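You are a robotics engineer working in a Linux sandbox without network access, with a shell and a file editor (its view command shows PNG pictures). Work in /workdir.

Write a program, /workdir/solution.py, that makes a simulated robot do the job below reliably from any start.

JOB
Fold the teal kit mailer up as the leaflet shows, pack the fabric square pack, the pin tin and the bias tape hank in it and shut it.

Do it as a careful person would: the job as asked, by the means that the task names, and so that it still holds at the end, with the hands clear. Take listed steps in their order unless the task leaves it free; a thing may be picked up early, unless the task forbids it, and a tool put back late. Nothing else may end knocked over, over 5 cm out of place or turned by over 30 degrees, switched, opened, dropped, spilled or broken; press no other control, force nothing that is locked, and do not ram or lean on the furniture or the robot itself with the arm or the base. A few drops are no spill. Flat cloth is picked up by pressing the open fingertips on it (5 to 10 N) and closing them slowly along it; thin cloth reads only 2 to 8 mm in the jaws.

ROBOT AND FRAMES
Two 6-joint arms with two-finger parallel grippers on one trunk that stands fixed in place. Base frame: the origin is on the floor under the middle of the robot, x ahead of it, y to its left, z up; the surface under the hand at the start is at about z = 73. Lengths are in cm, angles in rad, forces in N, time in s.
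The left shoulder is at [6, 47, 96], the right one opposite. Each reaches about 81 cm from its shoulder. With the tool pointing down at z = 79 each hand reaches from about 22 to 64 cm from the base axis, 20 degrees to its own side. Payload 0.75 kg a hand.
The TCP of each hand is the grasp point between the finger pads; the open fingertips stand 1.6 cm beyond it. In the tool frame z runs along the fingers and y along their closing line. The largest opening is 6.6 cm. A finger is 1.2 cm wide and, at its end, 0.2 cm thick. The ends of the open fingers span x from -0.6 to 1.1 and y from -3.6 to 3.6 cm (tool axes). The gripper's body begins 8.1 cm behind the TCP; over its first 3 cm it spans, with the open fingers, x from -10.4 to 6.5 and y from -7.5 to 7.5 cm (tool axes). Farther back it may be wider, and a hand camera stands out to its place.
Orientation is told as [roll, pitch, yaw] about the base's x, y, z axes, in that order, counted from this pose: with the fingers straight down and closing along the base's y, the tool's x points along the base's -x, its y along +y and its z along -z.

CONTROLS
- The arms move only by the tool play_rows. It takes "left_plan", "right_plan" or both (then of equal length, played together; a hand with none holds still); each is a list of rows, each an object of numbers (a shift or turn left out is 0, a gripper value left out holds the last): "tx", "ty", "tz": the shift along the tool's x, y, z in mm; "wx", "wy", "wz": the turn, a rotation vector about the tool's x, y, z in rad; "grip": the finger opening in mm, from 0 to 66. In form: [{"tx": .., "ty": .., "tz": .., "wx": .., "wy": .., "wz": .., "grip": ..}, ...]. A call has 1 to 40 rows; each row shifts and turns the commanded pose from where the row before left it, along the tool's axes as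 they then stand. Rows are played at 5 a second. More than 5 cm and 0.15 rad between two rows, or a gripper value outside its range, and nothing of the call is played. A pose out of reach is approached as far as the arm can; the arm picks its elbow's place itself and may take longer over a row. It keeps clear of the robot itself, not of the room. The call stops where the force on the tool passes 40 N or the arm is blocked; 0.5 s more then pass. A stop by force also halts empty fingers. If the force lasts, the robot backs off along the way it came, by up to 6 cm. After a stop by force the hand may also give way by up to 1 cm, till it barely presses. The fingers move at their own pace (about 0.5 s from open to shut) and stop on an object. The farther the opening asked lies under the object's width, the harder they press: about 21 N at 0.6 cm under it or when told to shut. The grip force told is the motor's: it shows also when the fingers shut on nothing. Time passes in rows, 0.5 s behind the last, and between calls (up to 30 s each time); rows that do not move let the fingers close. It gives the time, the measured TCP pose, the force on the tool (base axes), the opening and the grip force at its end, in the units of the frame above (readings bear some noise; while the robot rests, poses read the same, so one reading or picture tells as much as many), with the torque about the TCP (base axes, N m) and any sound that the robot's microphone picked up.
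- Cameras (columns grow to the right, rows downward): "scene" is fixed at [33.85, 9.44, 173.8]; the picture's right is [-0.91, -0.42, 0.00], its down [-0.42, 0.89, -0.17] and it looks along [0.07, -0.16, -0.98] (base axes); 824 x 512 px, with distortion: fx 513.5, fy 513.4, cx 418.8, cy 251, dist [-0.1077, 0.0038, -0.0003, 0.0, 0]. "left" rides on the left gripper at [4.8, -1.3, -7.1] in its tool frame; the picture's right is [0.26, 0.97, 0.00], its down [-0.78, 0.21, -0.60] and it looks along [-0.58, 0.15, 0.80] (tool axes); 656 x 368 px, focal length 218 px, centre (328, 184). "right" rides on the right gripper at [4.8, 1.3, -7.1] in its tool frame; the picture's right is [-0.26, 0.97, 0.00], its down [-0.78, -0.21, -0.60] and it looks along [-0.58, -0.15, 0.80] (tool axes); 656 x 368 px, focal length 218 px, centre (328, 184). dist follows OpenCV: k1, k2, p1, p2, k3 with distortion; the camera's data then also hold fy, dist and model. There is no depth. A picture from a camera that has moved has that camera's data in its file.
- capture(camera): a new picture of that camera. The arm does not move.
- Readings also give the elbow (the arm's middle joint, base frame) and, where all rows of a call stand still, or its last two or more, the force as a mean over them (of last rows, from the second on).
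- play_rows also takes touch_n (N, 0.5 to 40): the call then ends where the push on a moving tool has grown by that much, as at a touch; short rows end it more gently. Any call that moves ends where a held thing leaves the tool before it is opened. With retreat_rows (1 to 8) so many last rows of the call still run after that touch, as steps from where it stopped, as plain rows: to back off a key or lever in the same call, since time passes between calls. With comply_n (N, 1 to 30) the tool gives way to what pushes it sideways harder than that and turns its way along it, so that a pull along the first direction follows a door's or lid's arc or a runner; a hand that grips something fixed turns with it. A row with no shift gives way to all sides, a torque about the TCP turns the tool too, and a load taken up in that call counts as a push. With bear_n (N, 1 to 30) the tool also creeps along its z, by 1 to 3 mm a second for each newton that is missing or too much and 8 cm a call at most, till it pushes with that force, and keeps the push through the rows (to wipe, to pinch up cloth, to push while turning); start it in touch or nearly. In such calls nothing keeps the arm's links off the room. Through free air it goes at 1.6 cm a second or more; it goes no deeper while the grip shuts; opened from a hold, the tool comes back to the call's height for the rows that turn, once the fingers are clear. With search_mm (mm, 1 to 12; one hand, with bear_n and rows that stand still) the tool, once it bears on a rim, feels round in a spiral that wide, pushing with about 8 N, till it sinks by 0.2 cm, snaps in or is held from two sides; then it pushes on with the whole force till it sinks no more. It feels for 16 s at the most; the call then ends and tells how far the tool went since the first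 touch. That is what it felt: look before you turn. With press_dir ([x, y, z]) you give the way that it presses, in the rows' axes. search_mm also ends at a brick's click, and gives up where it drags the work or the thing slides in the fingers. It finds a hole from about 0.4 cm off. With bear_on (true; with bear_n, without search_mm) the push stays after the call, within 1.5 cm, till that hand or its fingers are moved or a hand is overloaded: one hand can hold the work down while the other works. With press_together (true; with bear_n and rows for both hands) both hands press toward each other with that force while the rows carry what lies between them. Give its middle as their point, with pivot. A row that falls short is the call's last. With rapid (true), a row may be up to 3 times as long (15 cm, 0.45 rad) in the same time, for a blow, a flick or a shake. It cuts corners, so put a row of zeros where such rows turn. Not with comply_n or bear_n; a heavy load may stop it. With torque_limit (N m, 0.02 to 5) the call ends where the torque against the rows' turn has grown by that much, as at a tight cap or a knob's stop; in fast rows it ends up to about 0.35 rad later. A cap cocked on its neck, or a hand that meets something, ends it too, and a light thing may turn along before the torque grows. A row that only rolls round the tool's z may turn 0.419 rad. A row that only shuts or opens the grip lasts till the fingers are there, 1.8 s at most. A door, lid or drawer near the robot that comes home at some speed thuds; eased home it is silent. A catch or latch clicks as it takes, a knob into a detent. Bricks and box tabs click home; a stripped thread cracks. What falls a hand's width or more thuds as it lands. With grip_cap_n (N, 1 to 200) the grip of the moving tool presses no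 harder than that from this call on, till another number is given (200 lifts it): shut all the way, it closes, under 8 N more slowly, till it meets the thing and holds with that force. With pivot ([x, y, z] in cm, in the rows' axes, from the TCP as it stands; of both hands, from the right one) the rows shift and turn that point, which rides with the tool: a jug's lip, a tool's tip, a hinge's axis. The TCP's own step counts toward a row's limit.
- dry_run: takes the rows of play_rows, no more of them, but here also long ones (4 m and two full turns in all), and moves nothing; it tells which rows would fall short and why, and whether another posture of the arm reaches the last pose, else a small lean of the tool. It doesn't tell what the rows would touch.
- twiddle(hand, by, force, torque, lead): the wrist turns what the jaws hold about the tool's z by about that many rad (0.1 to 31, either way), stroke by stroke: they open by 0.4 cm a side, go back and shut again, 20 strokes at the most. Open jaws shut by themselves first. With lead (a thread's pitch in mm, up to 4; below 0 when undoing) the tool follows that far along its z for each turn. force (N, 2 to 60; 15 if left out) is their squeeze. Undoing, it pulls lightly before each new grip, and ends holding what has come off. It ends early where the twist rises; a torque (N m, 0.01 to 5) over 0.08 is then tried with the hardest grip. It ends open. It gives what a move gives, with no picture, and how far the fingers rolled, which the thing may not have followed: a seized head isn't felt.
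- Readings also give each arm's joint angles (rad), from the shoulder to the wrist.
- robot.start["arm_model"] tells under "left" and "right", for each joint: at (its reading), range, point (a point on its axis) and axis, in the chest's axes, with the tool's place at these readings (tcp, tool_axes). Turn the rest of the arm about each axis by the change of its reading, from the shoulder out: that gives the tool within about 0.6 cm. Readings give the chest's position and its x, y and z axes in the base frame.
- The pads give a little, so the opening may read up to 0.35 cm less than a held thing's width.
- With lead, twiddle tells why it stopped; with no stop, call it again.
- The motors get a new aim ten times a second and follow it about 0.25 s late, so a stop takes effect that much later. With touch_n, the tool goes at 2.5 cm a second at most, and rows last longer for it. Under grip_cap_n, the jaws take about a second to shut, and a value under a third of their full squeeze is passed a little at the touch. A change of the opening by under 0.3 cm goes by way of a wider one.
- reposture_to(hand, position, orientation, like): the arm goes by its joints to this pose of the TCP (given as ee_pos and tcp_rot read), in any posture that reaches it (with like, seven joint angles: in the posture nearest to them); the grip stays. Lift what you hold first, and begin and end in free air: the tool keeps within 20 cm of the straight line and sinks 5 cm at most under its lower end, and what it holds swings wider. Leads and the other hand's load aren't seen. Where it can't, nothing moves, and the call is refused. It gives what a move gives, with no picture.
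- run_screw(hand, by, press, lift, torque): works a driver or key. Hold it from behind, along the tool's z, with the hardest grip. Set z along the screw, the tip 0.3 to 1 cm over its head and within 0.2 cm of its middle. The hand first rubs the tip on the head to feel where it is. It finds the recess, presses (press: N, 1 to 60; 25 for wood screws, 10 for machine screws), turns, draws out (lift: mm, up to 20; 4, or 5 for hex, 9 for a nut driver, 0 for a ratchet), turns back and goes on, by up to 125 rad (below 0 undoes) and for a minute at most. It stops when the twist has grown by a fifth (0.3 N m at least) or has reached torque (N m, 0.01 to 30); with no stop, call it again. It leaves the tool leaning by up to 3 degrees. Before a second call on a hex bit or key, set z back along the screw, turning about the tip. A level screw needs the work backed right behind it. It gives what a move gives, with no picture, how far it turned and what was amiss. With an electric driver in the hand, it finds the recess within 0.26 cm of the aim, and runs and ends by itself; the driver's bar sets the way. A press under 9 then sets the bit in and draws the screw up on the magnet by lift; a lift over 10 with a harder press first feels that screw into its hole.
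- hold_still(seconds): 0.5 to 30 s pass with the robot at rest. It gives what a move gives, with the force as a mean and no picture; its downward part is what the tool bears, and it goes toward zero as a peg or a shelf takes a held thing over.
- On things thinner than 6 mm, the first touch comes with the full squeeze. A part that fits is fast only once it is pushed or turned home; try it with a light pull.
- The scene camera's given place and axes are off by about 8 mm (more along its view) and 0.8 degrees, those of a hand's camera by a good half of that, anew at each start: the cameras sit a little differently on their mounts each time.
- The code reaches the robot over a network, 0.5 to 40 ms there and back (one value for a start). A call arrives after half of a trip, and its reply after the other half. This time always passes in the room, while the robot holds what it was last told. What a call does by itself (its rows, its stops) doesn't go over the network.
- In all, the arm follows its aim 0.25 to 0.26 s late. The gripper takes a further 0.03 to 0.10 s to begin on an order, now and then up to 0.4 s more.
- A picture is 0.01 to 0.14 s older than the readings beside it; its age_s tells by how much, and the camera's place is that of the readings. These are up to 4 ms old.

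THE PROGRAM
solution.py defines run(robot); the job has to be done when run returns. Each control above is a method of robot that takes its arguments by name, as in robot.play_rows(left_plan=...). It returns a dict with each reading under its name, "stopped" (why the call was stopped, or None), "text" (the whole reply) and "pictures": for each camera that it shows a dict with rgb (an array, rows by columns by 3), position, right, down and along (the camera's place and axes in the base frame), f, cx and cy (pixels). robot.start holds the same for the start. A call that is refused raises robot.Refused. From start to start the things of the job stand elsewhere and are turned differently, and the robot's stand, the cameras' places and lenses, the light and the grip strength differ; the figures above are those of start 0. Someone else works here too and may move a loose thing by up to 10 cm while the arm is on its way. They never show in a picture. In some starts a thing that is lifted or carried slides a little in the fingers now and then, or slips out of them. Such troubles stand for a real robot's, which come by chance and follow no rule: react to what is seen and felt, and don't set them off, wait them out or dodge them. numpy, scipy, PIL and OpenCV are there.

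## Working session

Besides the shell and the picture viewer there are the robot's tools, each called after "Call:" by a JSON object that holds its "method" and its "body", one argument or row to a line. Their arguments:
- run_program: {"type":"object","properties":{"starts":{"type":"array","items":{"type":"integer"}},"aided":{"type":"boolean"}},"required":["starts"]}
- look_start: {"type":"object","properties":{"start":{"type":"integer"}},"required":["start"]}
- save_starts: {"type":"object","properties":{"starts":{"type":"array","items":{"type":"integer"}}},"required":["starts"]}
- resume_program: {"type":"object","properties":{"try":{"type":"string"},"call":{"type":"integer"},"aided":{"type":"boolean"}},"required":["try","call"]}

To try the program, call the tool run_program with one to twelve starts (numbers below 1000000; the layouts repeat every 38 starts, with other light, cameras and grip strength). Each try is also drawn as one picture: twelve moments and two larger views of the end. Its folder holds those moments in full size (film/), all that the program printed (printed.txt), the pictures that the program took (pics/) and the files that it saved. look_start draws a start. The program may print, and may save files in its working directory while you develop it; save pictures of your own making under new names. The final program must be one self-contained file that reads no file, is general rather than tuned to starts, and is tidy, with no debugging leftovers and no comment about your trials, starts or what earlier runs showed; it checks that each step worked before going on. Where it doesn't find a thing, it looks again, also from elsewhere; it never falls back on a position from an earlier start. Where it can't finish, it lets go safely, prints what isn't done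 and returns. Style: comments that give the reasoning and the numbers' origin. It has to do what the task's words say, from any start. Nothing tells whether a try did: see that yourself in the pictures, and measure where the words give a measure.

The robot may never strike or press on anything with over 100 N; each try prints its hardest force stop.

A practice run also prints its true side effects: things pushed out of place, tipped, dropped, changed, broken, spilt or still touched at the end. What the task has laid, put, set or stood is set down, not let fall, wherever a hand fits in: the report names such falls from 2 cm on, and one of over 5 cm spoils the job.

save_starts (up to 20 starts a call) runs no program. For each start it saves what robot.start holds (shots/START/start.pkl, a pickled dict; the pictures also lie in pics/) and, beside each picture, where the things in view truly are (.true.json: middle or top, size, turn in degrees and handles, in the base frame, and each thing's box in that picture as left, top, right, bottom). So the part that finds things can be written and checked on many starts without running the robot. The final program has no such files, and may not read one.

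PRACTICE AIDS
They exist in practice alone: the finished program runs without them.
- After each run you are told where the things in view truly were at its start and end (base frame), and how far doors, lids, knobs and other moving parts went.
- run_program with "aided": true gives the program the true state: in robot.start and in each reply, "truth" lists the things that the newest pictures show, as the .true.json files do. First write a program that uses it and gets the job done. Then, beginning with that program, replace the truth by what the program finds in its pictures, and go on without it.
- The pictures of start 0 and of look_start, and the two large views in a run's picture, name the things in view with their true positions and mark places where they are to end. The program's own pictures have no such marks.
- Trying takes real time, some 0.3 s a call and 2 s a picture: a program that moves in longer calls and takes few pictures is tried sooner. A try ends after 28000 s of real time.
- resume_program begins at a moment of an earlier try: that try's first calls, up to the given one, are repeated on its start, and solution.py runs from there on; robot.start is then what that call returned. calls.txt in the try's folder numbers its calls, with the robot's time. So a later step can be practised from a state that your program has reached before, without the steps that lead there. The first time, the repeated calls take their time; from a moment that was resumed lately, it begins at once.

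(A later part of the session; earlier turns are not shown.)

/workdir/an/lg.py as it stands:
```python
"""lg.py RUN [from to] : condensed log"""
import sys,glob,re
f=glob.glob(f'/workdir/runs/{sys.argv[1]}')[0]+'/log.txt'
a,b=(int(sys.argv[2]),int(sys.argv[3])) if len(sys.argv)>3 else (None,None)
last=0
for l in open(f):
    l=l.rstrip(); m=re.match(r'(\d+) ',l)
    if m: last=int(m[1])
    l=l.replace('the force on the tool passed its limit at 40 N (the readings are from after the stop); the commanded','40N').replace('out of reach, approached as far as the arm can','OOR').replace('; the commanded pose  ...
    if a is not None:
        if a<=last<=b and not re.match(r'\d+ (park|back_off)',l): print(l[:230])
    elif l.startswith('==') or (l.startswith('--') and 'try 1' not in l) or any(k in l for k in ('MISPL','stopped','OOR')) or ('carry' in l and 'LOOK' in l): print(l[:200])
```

```bash
cd /workdir && python an/lg.py 081_start12 346 500 | grep -v "press_on\|let_go" | cut -c1-200; echo; for s in 0 13 18 2 22 33 5 12; do echo "#### $s"; awk '/^== stand the back/{p=1} /^== crease the right/{p=0} p' runs/081_start$s/log.txt | grep -o "^== [a-z ]*call\| B=[0-9]*\| RW=[-0-9]*" | tr '\n' ' ' | sed -e 's/== /\n/g' -e 's/ call//g' | awk '{printf "%s; ", $0}' | sed -e 's/the //g' -e 's/  */ /g'; echo; done
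```

```text
346 pinch_wall:1076 l -5.5,3.0,3.5 e 0.1,-0.0,-0.1 F -2,7,13 g0.18 |39.1,-17.7,10.0,0.1,0.0| F=90
347 bend:1183 r 9.6,-15.2,3.0 e 0.0,0.2,-0.1 F 4,-1,3 g0.02 H -1,5,14
348 bend:1184 LOOK r(0.97,0.00) ok 39.0,-17.4,11.4 err -0.1,0.3,1.4
349 bend:1187 r 3.3,-6.6,3.2 e 0.0,-0.2,0.1 F 3,-2,1 g0.02 H -0,4,14 RBE=136 B=75
351 bend:1189 r 2.5,-14.5,6.3 e -0.3,0.1,-0.1 F 3,1,-6 g0.02 H -2,5,13 RBE=80 B=71
353 bend:1190 LOOK s(0.73,0.00) r(0.96,0.00) ok 39.2,-17.4,11.1 err 0.1,0.3,1.1 [RBE=81]
== fold the right front ear in call 353 t 893.2
-- try 1 call 353
354 bend:1183 r -8.7,-15.0,6.6 e 0.0,-0.2,-0.1 F 2,0,4 g0.02 H -2,5,14
355 bend:1184 LOOK r(0.91,0.00) ok 39.2,-17.3,10.8 err 0.1,0.4,0.8
356 bend:1187 r -2.7,-6.0,3.6 e 0.3,-0.1,0.1 F -9,-3,3 g0.02 H -2,3,14 RFE=141
358 bend:1189 r -2.4,-13.8,7.0 e -0.1,0.1,-0.0 F 2,0,-5 g0.02 H -2,4,14 RFE=84
360 bend:1190 LOOK s(0.73,0.01) r(0.97,0.00) ok 39.2,-17.3,10.9 err 0.1,0.4,0.9 [RFE=85]
== raise the right flap call 360 t 914.2
-- try 1 call 360
361 bend:1183 r 0.2,-23.7,3.7 e 0.3,-0.1,-0.1 F 3,-0,3 g3.38 H -1,1,14
362 bend:1184 LOOK r(0.89,0.00) ok 39.1,-17.2,11.3 err 0.0,0.5,1.3
363 bend:1187 r -0.2,-10.6,10.8 e 0.2,-0.3,0.0 F 10,-1,-2 g0.19 H -1,1,13 RI=-4 RT=-3 RO=86 RBE=88 RFE=89
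365 bend:1189 r -0.3,-17.4,13.2 e 0.1,-0.0,-0.1 F -1,0,-6 g2.98 H 0,1,15 RI=14 RT=0 RFE=87 RO=48 RBE=80
367 bend:1190 LOOK s(0.74,0.01) r(0.93,0.01) ok 39.1,-17.2,10.7 err -0.0,0.5,0.7 [RO=48] [RT=-0] [RI=14]
== crease the right flap call 367 t 939.0
-- try 1 call 367
370 pinch_lid:1085 l 13.1,16.5,13.5 e 0.1,0.3,-0.1 F -6,9,4 g4.97
371 pinch_lid:1086 LOOK l(0.94,0.01) ok 39.2,-17.3,10.5 err 0.1,0.4,0.5
372 pinch_lid:1088 l 6.4,7.1,10.8 e 0.3,-0.1,0.0 F 0,-0,11 g0.21 L=3 B=85
373 crease:1400 r -0.2,-16.5,4.9 e 0.1,0.2,-0.0 F -7,1,6 g0.01 H -1,1,11 RO=45 RBE=81
374 crease:1401 LOOK r(0.96,0.00) ok 39.4,-17.3,10.4 err 0.3,0.5,0.4
375 crease:1404 r -0.2,-16.6,4.8 e 0.1,0.1,-0.2 F -7,1,2 g0.01 H -0,-0,11
376 crease:1404 r -0.3,-15.8,6.2 e 0.1,-0.2,-0.1 F 7,-2,-7 g0.01 H 0,-0,11
377 crease:1404 r -0.3,-12.8,8.2 e 0.1,-0.7,-0.1 F 7,-4,-2 g0.01 H 1,0,11 RI=1 RT=-2 RO=70 RBE=86 RFE=87
378 crease:1404 r -0.1,-10.3,8.2 e 0.3,-1.4,-0.4 F -0,-8,2 g0.01 H 4,-0,12 |38.6,-17.5,7.0,0.8,5.0| RI=-25 RT=-5 RO=82 RBE=88 RFE=88 L=7 B=83
379 crease:1404 r -0.1,-9.3,7.6 e 0.3,-1.5,-0.4 F -10,-9,5 g0.01 H 5,1,11 |38.8,-17.2,8.0,0.3,2.0| RT=-8 RI=-30 RO=88 RW=36 L=10 B=74
380 crease:1405 l 7.7,8.0,10.6 e 2.4,0.8,-0.2 F 8,-2,5 g0.37 H -8,-7,5 LW=2 RI=-32
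381 crease:1406 r -0.1,-8.9,6.9 e 0.3,-1.4,-0.5 F -6,-8,5 g0.01 H 7,-2,5 |38.6,-16.9,8.0,0.3,1.0| RT=-10 L=13
382 crease:1406 r -0.3,-8.6,6.1 e 0.1,-1.5,-1.0 F 2,-9,6 g0.01 H 5,-1,6 |38.4,-16.6,8.0,0.0,0.0|
383 crease:1406 r -0.4,-8.4,5.5 e -0.0,-1.4,-1.2 F 2,-9,8 g0.01 H 5,1,6 RT=-12 RI=-34 RO=90 RBE=90 RFE=91 B=72
385 crease:1408 r 1.6,-12.6,7.4 e 0.1,-0.3,-0.2 F -6,1,1 g0.01 H 2,1,8 |38.5,-17.2,8.0,0.1,0.0| RI=-1 RT=0 RW=17 RBE=83 RO=64 L=10 RFE=86 B=79
386 crease:1410 LOOK r(0.97,0.01) ok 39.5,-16.5,10.3 err 1.0,0.7,2.3 B:86/79 L:3/10 RBE:79/83 RO:56/64 RT:55/0 RI:15/-1 RW:13/17 [RO=56] [RT=55] [RI=15]
== lock the right wall call 386 t 981.5
-- try 1 call 386
387 close:1418 l 7.1,7.1,10.5 e 0.9,-0.1,-0.3 F -2,2,16 g0.22 |38.8,-17.3,11.0,0.2,1.0| L=2 B=77
388 close:1420 r -3.0,-11.7,11.0 e 0.2,-0.1,0.2 F 1,-1,3 g5.86 H -1,-0,16 RI=9 RT=3 RO=76 RFE=88 RBE=85
389 close:1421 LOOK r(0.86,0.02) ok 39.0,-16.3,9.2 err 0.3,1.0,-1.8 B:86/76 L:-10/2 RBE:79/85 RO:56/76 RT:55/3 RI:15/9 RW:12/17
390 close:1424 r -2.4,-8.7,8.3 e 0.2,-0.6,0.3 F 2,-4,7 g5.90 H -1,-0,15 RT=14 RFE=92 RO=90 RI=40 RBE=91 F=86
391 close:1424 r -2.4,-7.8,7.6 e 0.2,-0.7,0.2 F 0,-3,-1 g4.80 H 0,-1,15 |38.8,-17.2,11.0,0.0,0.0| RT=34 RFE=103 RI=46 RBE=94
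392 close:1424 r -2.1,-6.0,6.8 e 0.4,-0.5,0.3 F -4,-4,-2 g4.53 H -0,-1,15 RT=46 RI=52 RFE=97
393 close:1424 r -2.1,-6.3,5.4 e 0.5,-0.3,0.3 F -6,-4,5 g3.55 H -0,-0,14 |38.7,-17.0,11.0,0.0,0.0| RT=48 RI=76 RFE=94 L=4 B=74
394 close:1424 r -2.3,-6.9,4.1 e 0.1,-0.0,0.3 F 1,-2,8 g2.94 H 0,0,16 RFE=89 RI=107 RT=38 RBE=90
395 close:1425 l 6.8,7.8,10.5 e 1.8,0.6,-0.2 F 8,-9,3 g0.22 |38.4,-16.7,12.0,0.0,0.0| L=9
396 close:1426 r -1.7,-6.6,3.2 e -0.0,0.3,0.7 F -15,-7,20 g3.11 H 7,-5,5 RI=112
397 close:1426 r -1.0,-6.5,2.5 e -0.0,0.5,0.9 F -15,-6,20 g3.26 H 7,-3,5
398 close:1427 r -0.8,-8.2,2.2 e 0.1,0.9,0.8 F -10,0,17 g2.56 H 6,-2,6 RI=117 RT=44 L=7 B=76
399 close:1431 r -0.8,-8.8,1.8 e 0.1,-0.5,0.4 F -10,-9,29 g1.61 H 5,-2,5 RI=120 RT=51
400 close:1431 r -0.8,-9.0,1.7 e 0.1,-0.6,0.3 F -11,-11,28 g1.55 H 5,-1,6 RT=54 L=6
401 close:1431 r -0.8,-9.2,1.7 e 0.1,-0.7,0.3 F -10,-12,27 g1.50 H 4,-0,6 RI=122 B=78
402 close:1431 r -0.8,-9.3,1.7 e 0.1,-0.7,0.3 F -9,-12,25 g1.70 H 5,-1,7 RT=56
403 close:1435 r -2.1,-9.2,8.4 e -0.2,-0.0,-0.0 F 7,4,-5 g3.97 H 4,-2,6 |38.2,-16.7,11.0,0.1,0.0| LW=1 RI=77 RT=30 RFE=84 RO=58 RBE=81 L=4 B=79
406 close:1438 LOOK s(0.70,0.02) r(0.98,0.00) ok 37.7,-17.1,9.9 err 0.3,0.3,0.9 RFE:87/84 RT:52/29 RI:53/72 RW:13/17 [RO=51] [RT=52] [RI=53]
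-- try 2 call 406
408 pinch_lid:1085 l 10.8,16.0,14.8 e 0.1,-0.2,0.1 F -6,7,3 g5.02
409 pinch_lid:1086 LOOK l(0.95,0.01) ok 37.5,-17.0,9.6 err 0.1,0.4,0.6 RT:52/29 RI:52/72
410 pinch_lid:1088 l 6.3,7.3,10.8 e 0.3,0.1,-0.0 F 4,-4,11 g0.20 L=2 B=85
411 close:1418 l 7.0,7.5,10.6 e 0.9,0.3,-0.1 F -2,2,17 g0.20 L=-4
412 close:1420 r -3.2,-11.9,10.9 e -0.1,0.2,0.3 F 2,-2,3 g5.66 H -2,2,17 |37.4,-17.4,11.0,0.1,0.0| RO=49 B=83
413 close:1421 LOOK r(0.89,0.00) ok 37.6,-16.8,11.0 err 0.2,0.6,0.0 RFE:87/83 RT:51/29 RI:51/72
414 close:1424 r -2.5,-9.0,7.8 e 0.1,-0.1,0.1 F -6,-1,5 g5.66 H -1,1,16 RI=79 RO=52
415 close:1424 r -2.6,-7.4,7.4 e 0.0,-0.2,0.1 F 7,-0,-1 g4.80 H -1,2,17 RI=76 RFE=86 RO=72 RBE=86
416 close:1424 r -2.4,-5.8,6.5 e 0.2,-0.3,0.1 F -1,-1,-0 g4.55 H -1,2,17 RFE=89 RO=87 RBE=89
417 close:1424 r -2.5,-6.2,5.4 e 0.1,-0.1,0.3 F -6,-3,3 g3.57 H 0,-0,16 RT=36 RI=91 RO=89
418 close:1424 r -2.4,-6.8,4.0 e 0.0,0.1,0.2 F 1,1,4 g2.72 H 0,2,17 |37.2,-17.2,10.0,0.1,0.0| RI=108 RT=41 L=-2 B=80
419 close:1425 l 6.1,7.7,10.6 e 1.0,0.5,-0.1 F 7,-7,5 g0.20 |36.9,-17.1,13.0,0.1,0.0| L=1 B=82
420 close:1426 r -1.6,-6.6,2.6 e -0.0,0.2,0.0 F -6,-3,5 g2.89 H 5,-7,5 RI=114 RT=43
421 close:1426 r -0.8,-6.9,1.6 e 0.1,0.1,0.0 F -4,-3,5 g2.99 H 6,-7,5 RI=119 RT=45
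422 close:1427 r -0.7,-8.8,1.7 e 0.2,0.3,0.3 F -2,2,8 g0.87 H 5,-5,6 RI=121 RT=59
423 close:1431 r -0.7,-8.8,1.7 e 0.2,-0.0,0.3 F -0,-1,19 g0.88 H 5,-6,5
424 close:1431 r -0.7,-8.9,1.7 e 0.2,0.1,0.3 F -9,-6,21 g0.94 H 5,-5,7 RI=119 RT=61
425 close:1431 r -0.7,-9.0,1.6 e 0.2,0.0,0.2 F -6,-6,21 g1.25 H 4,-5,7
426 close:1431 r -0.7,-9.0,1.6 e 0.2,0.2,0.2 F -6,-6,22 g1.49 H 4,-5,6
427 close:1435 r -2.0,-9.8,8.3 e -0.1,-0.1,-0.1 F 5,3,-5 g3.96 H 4,-3,7 RI=74 RT=34 RFE=84 RO=54 RBE=82
430 close:1438 LOOK s(0.70,0.02) r(0.98,0.00) ok 36.5,-17.1,11.8 err 0.2,0.4,0.8 RFE:87/83 RT:56/35 RI:55/75 [RO=52] [RT=56] [RI=55]
-- try 3 call 430
432 pinch_lid:1085 l 10.6,16.2,14.7 e -0.1,-0.0,0.1 F -4,8,4 g4.99 RI=72
433 pinch_lid:1086 LOOK l(0.95,0.01) ok 36.4,-17.1,11.5 err 0.1,0.4,0.5 RT:56/34 RI:54/72
434 pinch_lid:1088 l 6.4,7.2,10.9 e 0.3,0.0,0.1 F 4,-6,9 g0.20 L=2 B=86
435 close:1418 l 7.2,7.3,10.7 e 1.0,0.1,0.0 F -2,3,17 g0.20 |36.5,-17.5,12.0,0.1,0.0| L=-6
436 close:1420 r -3.0,-12.2,10.9 e 0.1,-0.2,0.3 F 2,-1,4 g5.68 H -1,2,18 RO=49 RBE=82
437 close:1421 LOOK r(0.87,0.00) ok 36.8,-17.0,12.8 err 0.2,0.5,0.8 RFE:87/83 RT:56/34 RI:53/72
438 close:1424 r -2.4,-8.7,7.6 e 0.2,0.1,-0.0 F -6,1,5 g5.68 H -1,2,17 RI=76 RO=51 B=84
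439 close:1424 r -2.6,-7.1,7.3 e 0.0,-0.0,-0.0 F 7,-1,-6 g4.84 H -1,2,17 RI=74 RFE=86 RO=72 RBE=86 F=84
440 close:1424 r -2.3,-5.6,6.4 e 0.3,-0.2,-0.0 F -1,-2,-7 g4.36 H -1,2,17 RI=76 RFE=89 RO=89 RBE=89
441 close:1424 r -2.2,-6.1,5.2 e 0.4,-0.0,0.1 F -1,-2,1 g3.87 H -0,0,17 |36.4,-17.3,12.0,0.1,0.0| RT=39 RI=89 RO=85 L=-2 B=81
442 close:1424 r -2.3,-6.7,3.9 e 0.1,0.1,0.1 F 3,0,2 g2.79 H -0,1,16 RI=104 RT=46 RO=89
443 close:1425 l 6.4,7.5,10.8 e 1.3,0.3,0.1 F 7,-8,6 g0.16 |36.2,-17.2,14.0,0.1,0.0| L=1 B=83
444 close:1426 r -1.9,-6.9,2.3 e -0.3,-0.1,-0.2 F -6,-3,6 g2.80 H 6,-7,6 RI=112 RT=49
445 close:1426 r -0.9,-6.8,1.5 e 0.0,0.2,-0.2 F -7,-3,5 g2.95 H 6,-7,7
446 close:1427 r -0.7,-8.7,1.6 e 0.2,0.4,0.2 F -2,2,11 g0.87 H 4,-4,8 RO=90 RI=121 RT=59
447 close:1431 r -0.7,-8.8,1.6 e 0.2,-0.0,0.2 F -2,-4,24 g0.87 H 4,-6,8
448 close:1431 r -0.7,-8.8,1.5 e 0.2,0.0,0.1 F -11,-8,25 g0.96 H 5,-3,6 RI=119 RT=61
449 close:1431 r -0.7,-8.9,1.5 e 0.2,0.1,0.1 F -10,-8,27 g1.25 H 4,-4,9
450 close:1431 r -0.7,-9.1,1.4 e 0.2,0.0,0.0 F -11,-9,24 g1.52 H 4,-2,8
451 close:1435 r -1.8,-9.7,8.3 e 0.1,-0.0,-0.1 F 6,4,-5 g3.99 H 4,-2,8 |36.4,-17.2,15.0,0.1,0.0| RI=74 RT=35 RFE=84 RO=54 RBE=82
454 close:1438 LOOK s(0.69,0.02) r(0.98,0.00) ok 35.8,-17.5,13.7 err 0.4,0.4,0.7 RFE:87/83 RT:57/35 RI:54/75 [RO=51] [RT=57] [RI=54]
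-- try 4 call 454
456 pinch_lid:1085 l 10.7,16.0,14.9 e 0.1,-0.2,0.1 F -6,7,3 g4.99 RI=72
457 pinch_lid:1086 LOOK l(0.95,0.01) ok 35.6,-17.5,13.3 err 0.2,0.4,0.3 RT:57/35 RI:54/72
458 pinch_lid:1088 l 6.3,7.3,10.6 e 0.3,0.1,-0.2 F 2,-3,11 g0.18 L=2 B=85
459 close:1418 l 7.3,7.4,10.5 e 1.2,0.2,-0.3 F -2,2,16 g0.18 |35.6,-17.9,15.0,0.1,0.0| L=-3 B=82
460 close:1420 r -3.6,-11.9,10.8 e -0.4,0.1,0.2 F 3,-1,5 g5.69 H -1,0,16 RO=50
461 close:1421 LOOK r(0.88,0.01) ok 35.9,-17.4,15.2 err 0.3,0.5,0.2 RFE:87/83 RT:55/35 RI:54/72
462 close:1424 r -2.3,-8.9,7.7 e 0.3,-0.1,0.1 F -6,-0,4 g5.62 H -1,1,16 RI=75
463 close:1424 r -2.4,-7.3,7.3 e 0.2,-0.2,0.0 F 6,-2,-6 g4.80 H -0,1,17 RI=72 RFE=86 RO=70 RBE=85
464 close:1424 r -2.3,-5.5,6.3 e 0.3,-0.1,-0.1 F -2,-2,-1 g4.53 H 0,0,15 RFE=89 RO=88 RBE=89
465 close:1424 r -2.0,-6.2,5.2 e 0.5,-0.1,0.1 F -2,-2,-2 g3.56 H -1,1,17 RT=41 RI=89 RO=86 L=-1 B=80
466 close:1424 r -2.1,-6.8,3.9 e 0.3,0.1,0.1 F 2,1,-0 g2.71 H 1,2,17 RI=104 RT=46 RO=89
467 close:1425 l 6.4,7.7,10.4 e 1.4,0.5,-0.3 F 6,-9,3 g0.18 |35.3,-17.7,17.0,0.1,0.0| L=2
468 close:1426 r -1.4,-6.8,2.4 e 0.2,0.0,-0.1 F 2,1,4 g2.85 H 5,-8,4 RI=111 RT=49 B=82
469 close:1426 r -0.5,-6.9,1.7 e 0.3,0.1,0.1 F -5,-3,5 g2.99 H 6,-7,4 RI=114
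470 close:1427 r -0.3,-8.7,1.8 e 0.6,0.4,0.4 F 0,3,9 g0.88 H 5,-4,5 RO=90 RI=121 RT=59
471 close:1431 r -0.4,-8.8,1.7 e 0.5,-0.1,0.3 F -3,-4,27 g0.86 H 5,-5,5
472 close:1431 r -0.4,-8.8,1.7 e 0.5,0.1,0.3 F -9,-7,23 g0.99 H 5,-4,5 RI=118 RT=61
473 close:1431 r -0.4,-9.0,1.6 e 0.5,0.0,0.2 F -10,-8,24 g1.23 H 4,-5,5
474 close:1431 r -0.4,-9.0,1.6 e 0.5,0.1,0.2 F -9,-7,25 g1.50 H 5,-4,6
475 close:1435 r -1.7,-9.9,8.4 e 0.2,-0.2,-0.0 F 6,3,-5 g4.02 H 3,-3,6 RI=73 RT=35 RFE=84 RO=52 RBE=81
478 close:1438 LOOK s(0.68,0.02) r(0.98,0.00) ok 34.9,-17.8,16.5 err 0.5,0.4,0.5 RFE:87/83 RT:57/35 RI:54/74 [RO=50] [RT=57] [RI=54]
-- try 5 call 478
480 pinch_lid:1085 l 10.4,16.1,15.0 e 0.1,-0.1,0.2 F -4,7,4 g4.98
481 pinch_lid:1086 LOOK l(0.95,0.01) ok 34.7,-17.9,16.2 err 0.3,0.3,0.2 RT:56/35 RI:54/72
482 pinch_lid:1088 l 6.5,7.3,10.5 e 0.4,0.1,-0.3 F 1,0,11 g0.22 L=3 B=84
483 close:1418 l 7.4,7.4,10.5 e 1.3,0.2,-0.2 F -1,2,16 g0.22 |34.8,-18.4,17.0,0.1,0.0| L=-3 B=81
484 close:1420 r -3.0,-12.4,10.8 e 0.2,-0.2,0.3 F 3,-2,4 g5.60 H -2,1,17 RO=49
485 close:1421 LOOK r(0.86,0.00) ok 35.0,-17.9,18.3 err 0.2,0.5,0.3 RT:54/35 RI:54/72
486 close:1424 r -2.6,-8.7,7.6 e 0.0,0.1,-0.0 F -7,1,5 g5.60 H -2,1,17 RI=76 RO=51
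487 close:1424 r -2.6,-7.1,7.2 e 0.0,0.0,-0.1 F 6,-2,-6 g4.80 H 0,2,16 RI=72 RFE=86 RO=74 RBE=86
488 close:1424 r -2.6,-5.5,6.3 e -0.0,-0.0,-0.1 F 4,-2,-6 g4.56 H -1,1,17 RFE=90 RO=90 RBE=90 B=80
489 close:1424 r -2.5,-6.0,5.1 e 0.1,0.1,-0.0 F -2,-2,-4 g3.55 H 1,1,16 |34.6,-18.2,17.0,0.1,0.0| RT=41 RI=88 L=-0 B=78
490 close:1424 r -2.4,-6.6,3.9 e 0.0,0.2,0.1 F 5,0,0 g2.74 H 0,1,16 RI=104 RT=46
491 close:1425 l 6.6,7.8,10.4 e 1.5,0.6,-0.3 F 6,-4,6 g0.22 |34.4,-18.1,19.0,0.1,0.0| RO=88 B=82
492 close:1426 r -1.8,-6.6,2.4 e -0.2,0.2,-0.2 F 1,1,4 g2.92 H 4,-5,7 RI=110 RT=49
493 close:1426 r -0.8,-6.7,1.6 e 0.1,0.3,-0.0 F -6,-3,5 g3.02 H 5,-5,5 RI=113
494 close:1427 r -0.6,-8.8,1.7 e 0.3,0.3,0.3 F 3,2,6 g0.87 H 5,-3,7 RO=90 RI=121 RT=59
495 close:1431 r -0.7,-8.8,1.6 e 0.2,0.0,0.2 F -1,-1,19 g0.87 H 4,-4,6
496 close:1431 r -0.7,-8.8,1.5 e 0.2,0.1,0.1 F -10,-6,24 g0.96 H 3,-5,6 RI=119 RT=61
497 close:1431 r -0.7,-8.9,1.5 e 0.2,0.2,0.1 F -9,-7,25 g1.24 H 3,-3,7
498 close:1431 r -0.7,-9.0,1.5 e 0.2,0.2,0.1 F -6,-5,23 g1.46 H 4,-4,7
499 close:1435 r -2.0,-9.8,8.3 e -0.1,-0.1,-0.1 F 6,4,-5 g3.98 H 3,-1,7 RI=74 RT=36 RFE=84 RO=53 RBE=81

#### 0
; stand back wall up RW=-3 RW=10 ; stand front wall up B=81 ; fold left back ear in B=77 B=73 ; fold left front ear in ; fold right back ear in B=76 B=70 ; fold right front ear in ; raise right flap ; 
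#### 13
; stand back wall up RW=-1 RW=11 ; stand front wall up B=81 ; fold left back ear in B=79 B=75 B=73 ; fold left front ear in ; fold right back ear in B=71 B=68 ; fold right front ear in ; raise right flap ; 
#### 18
; stand back wall up RW=19 RW=-4 RW=10 ; stand front wall up B=80 ; fold left back ear in B=77 B=72 ; fold left front ear in ; fold right back ear in B=74 B=68 ; fold right front ear in ; raise right flap ; 
#### 2
; stand back wall up RW=-2 RW=12 ; stand front wall up B=81 ; fold left back ear in B=78 B=72 ; fold left front ear in ; fold right back ear in B=69 ; fold right front ear in ; raise right flap B=71 ; 
#### 22
; stand back wall up RW=25 RW=-5 RW=10 B=79 ; stand front wall up ; fold left back ear in B=77 B=73 B=70 ; fold left front ear in ; fold right back ear in B=73 B=68 ; fold right front ear in ; raise right flap ; 
#### 33
; stand back wall up B=32 RW=-3 RW=11 ; stand front wall up B=81 ; fold left back ear in B=78 B=75 B=72 ; fold left front ear in ; fold right back ear in B=74 B=70 ; fold right front ear in ; raise right flap ; 
#### 5
; stand back wall up RW=-5 RW=10 ; stand front wall up B=79 ; fold left back ear in B=74 B=70 ; fold left front ear in ; fold right back ear in B=74 B=69 ; fold right front ear in ; raise right flap ; 
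#### 12
; stand back wall up B=30 RW=-3 RW=10 RW=14 ; stand front wall up B=81 ; fold left back ear in B=80 B=78 B=74 B=70 ; fold left front ear in ; fold right back ear in B=75 B=71 ; fold right front ear in ; raise right flap ; 
```

```bash
cd /workdir && for s in 0 13 18 2 22 33 5; do echo "#### $s"; grep -E "crease:140[46]|crease:1410|pinch_lid:1088|crease:1405" runs/081_start$s/log.txt | sed -e 's/|[^|]*|//' -e 's/crease://' -e 's/ [RL][FB]E=[0-9]*//g' -e 's/ g0.0[0-9]//' | awk '{c++} (c%11)!=2 && (c%11)!=3 && (c%11)!=4 && (c%11)!=8 {print}' | cut -c1-150 | head -14; done
```

```text
#### 0
273 pinch_lid:1088 l 6.5,7.2,10.7 e 0.5,0.0,-0.1 F 0,-0,13 g0.22 L=3 B=85 
279 1404 r -0.1,-9.1,8.4 e 0.3,-0.2,-0.1 F -5,-4,6 H -0,-0,14 RI=22 RT=3 RO=90 
280 1404 r 0.0,-8.1,8.0 e 0.4,-0.3,0.0 F -4,-6,7 H 0,1,14 RT=16 RI=51 
281 1405 l 5.5,7.1,10.7 e 0.2,-0.1,-0.1 F 8,-8,4 g0.22 H -5,-4,7 L=5 B=88 
283 1406 r 0.1,-7.3,6.9 e 0.5,-0.2,-0.2 F -3,-5,13 H 8,-6,4 RT=58 RI=39 
284 1406 r 0.0,-7.1,6.5 e 0.4,-0.2,-0.2 F -3,-6,17 H 8,-7,4 RT=93 RI=24 
287 1410 LOOK r(0.93,0.01) ok 39.5,-10.6,2.2 err -0.3,0.2,0.2 L:0/4 RBE:78/86 RT:57/62 RI:17/28 [RO=54] [RT=57] [RI=17] 
325 pinch_lid:1088 r 6.5,-7.2,10.9 e 0.4,-0.0,0.1 F 4,-0,13 g0.20  L=1 
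331 1404 l -0.2,9.1,8.4 e 0.2,0.2,-0.2 F -4,10,7 H -1,1,14 LT=6 LI=24 LO=90 
332 1404 l -0.1,7.9,7.9 e 0.3,0.2,-0.1 F -4,9,7 H -1,1,14 LT=27 LI=46 
333 1405 r 5.7,-7.2,10.9 e 0.4,-0.0,0.1 F 8,3,5 g0.20 H -3,7,7  LT=24 LI=44 L=4 
335 1406 l -0.1,7.1,6.9 e 0.3,-0.0,-0.3 F -4,8,13 H 6,3,5 LT=72 LI=27 
336 1406 l -0.1,7.0,6.6 e 0.3,-0.0,-0.1 F -5,11,21 H 5,2,7 LT=94 LI=18 
339 1410 LOOK l(0.95,0.03) ok 34.6,-11.6,-0.3 err -0.5,-0.1,-1.3 L:0/4 LBE:82/86 RW:2/6 [LO=52] [LT=57] [LI=17] 
#### 13
229 pinch_lid:1088 l 6.9,7.4,10.8 e 0.9,0.2,0.0 F 3,-4,11 g0.23  L=4 B=83 
235 1404 r -0.1,-8.9,8.3 e 0.3,-0.0,-0.2 F -4,-4,5 H 1,0,12 RT=9 RI=30 RO=90 
236 1404 r -0.0,-8.0,7.9 e 0.4,-0.3,-0.1 F -4,-6,8 H 2,-1,12 RT=24 RI=48 
237 1405 l 5.8,7.4,10.8 e 0.5,0.2,-0.0 F 8,-8,6 g0.23 H -4,-5,7 B=87 
239 1406 r -0.2,-7.1,6.8 e 0.2,0.0,-0.3 F -2,-4,14 H 8,-7,4 RT=71 RI=29 
240 1406 r -0.1,-7.0,6.6 e 0.3,-0.0,-0.2 F -6,-6,21 H 8,-7,5 RT=94 RI=19 
243 1410 LOOK r(0.96,0.01) ok 36.9,-16.8,0.5 err 0.2,0.3,0.5 L:0/4 RBE:79/85 RT:57/63 RI:17/24 [RO=50] [RT=57] [RI=17] 
283 pinch_lid:1088 r 6.6,-7.5,11.0 e 0.6,-0.3,0.2 F 5,1,12 g0.24  RW=6 L=2 
289 1404 l -0.1,9.0,8.2 e 0.3,0.1,-0.3 F -7,10,6 H 3,1,13 LT=6 LI=24 LO=90 
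290 1404 l 0.1,7.9,7.7 e 0.5,0.2,-0.3 F -6,10,8 H 4,1,13 LT=24 LI=48 
291 1405 r 5.7,-7.3,11.0 e 0.4,-0.1,0.2 F 7,3,7 g0.24 H -3,8,7 LT=22 L=5 
293 1406 l 0.1,7.3,6.7 e 0.5,0.1,-0.4 F -1,6,13 H 7,2,6 LT=65 LI=33 
294 1406 l 0.1,7.1,6.4 e 0.5,0.1,-0.3 F -6,13,20 H 6,2,7 LT=94 LI=18 
297 1410 LOOK l(0.95,0.02) ok 36.6,-12.0,-3.0 err 0.1,0.1,0.0 L:1/5 LBE:80/85 RW:3/6 [LO=51] [LT=57] [LI=17] 
#### 18
251 pinch_lid:1088 l 6.2,7.4,10.6 e 0.2,0.2,-0.2 F 1,3,13 g0.21  B=85 
257 1404 r -0.1,-9.0,8.6 e 0.3,-0.2,0.0 F -5,-4,5 H 1,1,12 RI=23 RT=4 RO=90 
258 1404 r 0.0,-8.1,8.0 e 0.4,-0.3,0.0 F -6,-6,8 H 1,2,13 RT=17 RI=50 
259 1405 l 5.3,7.2,10.5 e 0.0,-0.0,-0.3 F 7,-5,5 g0.21 H -6,-5,7 L=3 B=89 
261 1406 r -0.1,-7.3,7.0 e 0.3,-0.2,-0.2 F -3,-4,12 H 6,-7,6 RT=57 RI=41 F=86 
262 1406 r -0.1,-7.1,6.5 e 0.3,-0.1,-0.2 F -4,-5,18 H 7,-5,6 RT=93 RI=23 
265 1410 LOOK r(0.95,0.02) ok 38.3,-9.5,3.3 err 0.4,0.5,0.3 L:-2/2 RBE:80/89 RO:57/84 RT:57/70 RI:17/25 [RO=57] [RT=57] [RI=17] 
304 pinch_lid:1088 r 6.3,-7.0,10.9 e 0.3,0.2,0.1 F 5,1,13 g0.19  RW=6 
310 1404 l -0.1,9.1,8.3 e 0.3,0.2,-0.2 F -5,8,6 H 2,0,14 LT=5 LI=23 LO=90 
311 1404 l -0.1,8.0,7.9 e 0.3,0.2,-0.1 F -5,9,8 H 3,1,14 LT=21 LI=49 
312 1405 r 5.6,-7.0,10.9 e 0.3,0.2,0.1 F 9,3,6 g0.19 H -3,8,7  LT=19 LI=47 L=4 
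314 1406 l -0.1,7.2,6.8 e 0.3,0.0,-0.4 F -2,8,11 H 9,2,6 LT=68 LI=31 
315 1406 l -0.0,7.0,6.5 e 0.4,0.0,-0.2 F -4,12,19 H 7,2,7 LT=94 LI=20 
318 1410 LOOK l(0.95,0.02) ok 37.8,-9.3,3.5 err 0.3,-0.1,0.5 L:0/4 LBE:83/86 [LO=50] [LT=57] [LI=17] 
#### 2
285 pinch_lid:1088 l 6.2,7.2,10.6 e 0.2,0.0,-0.2 F 7,-7,11 g0.18  L=2 B=85 
291 1404 r -0.7,-8.9,8.3 e -0.3,-0.0,-0.2 F -1,-2,3 H 5,-2,11  RT=2 RI=1 RO=90 RW=8 L=6 B=82 
292 1404 r -0.3,-8.5,7.8 e 0.1,-0.7,-0.2 F -7,-9,8 H 4,-2,11  RT=14 RI=22 
293 1405 l 6.3,7.8,10.5 e 1.0,0.6,-0.3 F 8,-7,5 g0.17 H -9,-7,6  RT=12 B=84 
295 1406 r -0.2,-7.3,6.9 e 0.2,-0.2,-0.3 F -2,-3,11 H 8,-5,4 RT=73 RI=28 F=89 
296 1406 r -0.2,-7.3,6.6 e 0.2,-0.3,-0.1 F -7,-6,22 H 8,-5,5 RT=91 RI=10 
299 1410 LOOK r(0.92,0.00) ok 36.4,-21.1,1.1 err -0.1,-0.3,0.1 B:88/85 L:3/6 RFE:79/87 RO:54/51 RI:17/5 [RO=54] [RT=56] [RI=17] 
343 pinch_lid:1088 r 6.2,-7.2,10.9 e 0.2,0.0,0.1 F 5,-1,13 g0.16  RW=6 L=3 
349 1404 l -0.2,9.2,8.3 e 0.2,0.3,-0.2 F -6,11,6 H 1,-0,13 LT=8 LI=25 LO=90 
350 1404 l -0.1,8.1,7.7 e 0.3,0.3,-0.2 F -5,12,9 H 1,-1,15 LT=32 LI=41 
351 1405 r 5.4,-7.0,10.9 e 0.2,0.2,0.1 F 9,4,5 g0.16 H -3,8,7  LT=27 LI=38 L=5 
353 1406 l -0.2,7.3,7.0 e 0.2,0.2,-0.2 F -1,6,12 H 7,4,6 LT=58 LI=39 
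354 1406 l -0.1,7.2,6.5 e 0.3,0.2,-0.2 F -5,11,16 H 7,3,5 LT=94 LI=16 
357 1410 LOOK l(0.95,0.02) ok 34.0,-12.8,-0.4 err -0.4,-0.3,-0.4 L:0/5 LBE:81/85 RW:2/6 [LO=51] [LT=57] [LI=17] 
#### 22
280 pinch_lid:1088 l 6.4,7.4,10.7 e 0.3,0.2,-0.1 F -3,5,14 g0.21 B=84 
286 1404 r -0.3,-9.0,8.5 e 0.1,-0.2,-0.0 F -5,-2,5 H -2,2,13 RI=22 RT=3 RO=90 
287 1404 r -0.3,-8.0,7.9 e 0.1,-0.3,-0.0 F -6,-6,8 H -1,3,14 RT=15 RI=53 F=86 
288 1405 l 5.5,7.2,10.6 e 0.2,0.0,-0.2 F 9,-7,4 g0.21 H -5,-5,7  RT=13 L=4 B=87 
290 1406 r -0.1,-7.3,7.0 e 0.3,-0.1,-0.2 F -4,-6,13 H 9,-6,5 RT=51 RI=47 
291 1406 r -0.1,-7.0,6.5 e 0.3,-0.0,-0.3 F -3,-5,18 H 7,-6,5 RT=93 RI=28 
294 1410 LOOK r(0.95,0.01) ok 39.6,-11.6,-1.1 err 0.4,-0.4,-0.1 RBE:74/85 RT:54/57 RI:14/29 [RO=50] [RT=54] [RI=14] 
337 pinch_lid:1088 r 6.3,-7.2,10.9 e 0.3,-0.0,0.1 F 7,0,12 g0.21  RW=5 L=2 
343 1404 l -0.3,9.1,8.3 e 0.1,0.3,-0.3 F -6,9,5 H 5,0,12 LI=20 LT=4 LO=90 
344 1404 l -0.2,8.0,7.8 e 0.2,0.3,-0.2 F -6,11,7 H 4,-0,13 LT=25 LI=44 
345 1405 r 5.5,-7.2,10.9 e 0.2,-0.0,0.1 F 9,2,5 g0.21 H -5,7,8  LT=22 LI=42 L=5 
347 1406 l -0.1,7.3,6.7 e 0.3,0.2,-0.4 F -4,7,11 H 8,2,6 LT=66 LI=32 
348 1406 l -0.1,7.1,6.4 e 0.3,0.2,-0.4 F -6,12,19 H 7,2,5 LT=94 LI=17 
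351 1410 LOOK l(0.95,0.02) ok 37.7,-11.1,-1.3 err 0.2,-0.8,-1.3 LBE:82/87 [LO=50] [LT=57] [LI=17] 
#### 33
262 pinch_lid:1088 l 6.5,7.3,10.8 e 0.5,0.1,-0.0 F 8,-8,10 g0.21 L=3 B=85 
268 1404 r -0.4,-9.1,8.3 e 0.0,-0.2,-0.2 F -8,-4,5 H 6,-5,11 RT=5 RI=23 RO=90 
269 1404 r -0.1,-8.3,7.8 e 0.3,-0.6,-0.2 F -9,-6,9 H 5,-4,12 RT=24 RI=48 
270 1405 l 5.8,7.4,10.8 e 0.5,0.2,-0.0 F 8,-8,4 g0.21 H -4,-4,7  L=6 B=87 
272 1406 r -0.1,-7.4,6.9 e 0.3,-0.2,-0.3 F -2,-3,14 H 7,-7,5 RT=72 RI=27 
273 1406 r -0.1,-7.3,6.6 e 0.3,-0.3,-0.1 F -6,-5,21 H 8,-7,5 RT=94 RI=18 
276 1410 LOOK r(0.94,0.02) ok 39.3,-15.3,5.0 err -0.4,0.5,1.0 RBE:78/85 RT:57/61 RI:17/21 [RO=52] [RT=57] [RI=17] 
315 pinch_lid:1088 r 6.4,-7.1,10.8 e 0.4,0.1,0.0 F 8,1,12 g0.19 L=2 
321 1404 l -0.1,9.2,8.3 e 0.3,0.3,-0.2 F -4,8,7 H 5,2,11 LT=4 LI=21 LO=90 
322 1404 l -0.0,8.1,7.7 e 0.4,0.3,-0.2 F -6,11,8 H 5,2,12 LT=28 LI=45 
323 1405 r 5.6,-7.1,10.8 e 0.4,0.1,0.0 F 9,3,5 g0.19 H -4,7,7  LT=24 LI=42 L=4 
325 1406 l 0.0,7.3,6.8 e 0.4,0.1,-0.4 F -3,8,14 H 9,3,4 LT=74 LI=25 
326 1406 l -0.0,7.1,6.4 e 0.4,0.2,-0.3 F -3,13,22 H 9,2,5 LT=94 LI=17 
329 1410 LOOK l(0.95,0.02) ok 38.7,-10.7,1.1 err -0.6,0.3,0.1 L:-0/4 LBE:80/86 RW:1/6 [LO=51] [LT=57] [LI=17] 
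#### 5
268 pinch_lid:1088 l 6.5,7.1,10.8 e 0.5,-0.1,0.0 F -0,2,14 g0.19 L=4 B=84 
274 1404 r -0.5,-9.2,8.4 e -0.1,-0.3,-0.1 F 3,-2,4 H -0,2,13 RI=24 RT=4 RO=90 
275 1404 r -0.5,-8.4,7.8 e -0.1,-0.6,-0.1 F -4,-4,8 H -1,3,15 RT=15 RI=55 F=86 
276 1405 l 5.6,7.2,10.8 e 0.3,-0.0,-0.0 F 4,-11,6 g0.19 H -5,-2,8  B=88 
278 1406 r -0.5,-7.4,6.8 e -0.1,-0.3,-0.4 F -0,-3,14 H 4,-9,5 RT=73 RI=29 
279 1406 r -0.6,-7.3,6.6 e -0.2,-0.3,-0.2 F -4,-4,22 H 5,-9,5 RT=94 RI=26 
282 1410 LOOK r(0.93,0.01) ok 39.5,-13.3,20.4 err 0.2,0.4,0.4 L:0/4 RBE:77/86 RT:57/64 RI:17/30 [RO=51] [RT=57] [RI=17] 
325 pinch_lid:1088 r 6.3,-7.4,11.0 e 0.3,-0.2,0.2 F 6,0,12 g0.18 RW=5 L=3 
331 1404 l -0.2,9.1,8.3 e 0.2,0.2,-0.2 F -5,9,5 H 2,-0,12 LI=21 LT=4 LO=90 
332 1404 l -0.1,7.9,7.8 e 0.3,0.2,-0.1 F -6,10,7 H 0,1,11 LT=21 LI=46 
333 1405 r 5.5,-7.3,10.9 e 0.2,-0.1,0.1 F 7,2,7 g0.18 H -5,8,6  LT=18 LI=43 L=5 
335 1406 l -0.2,7.1,6.9 e 0.2,0.0,-0.3 F -3,6,11 H 8,2,8 LT=49 LI=48 
336 1406 l -0.2,7.0,6.4 e 0.2,-0.0,-0.3 F -1,4,15 H 7,1,8 LT=93 LI=21 
339 1410 LOOK l(0.95,0.02) ok 34.6,-12.7,-3.1 err 0.1,0.2,-0.1 L:0/4 LBE:81/87 LI:17/21 RW:1/5 [LO=51] [LT=57] [LI=17] 
```

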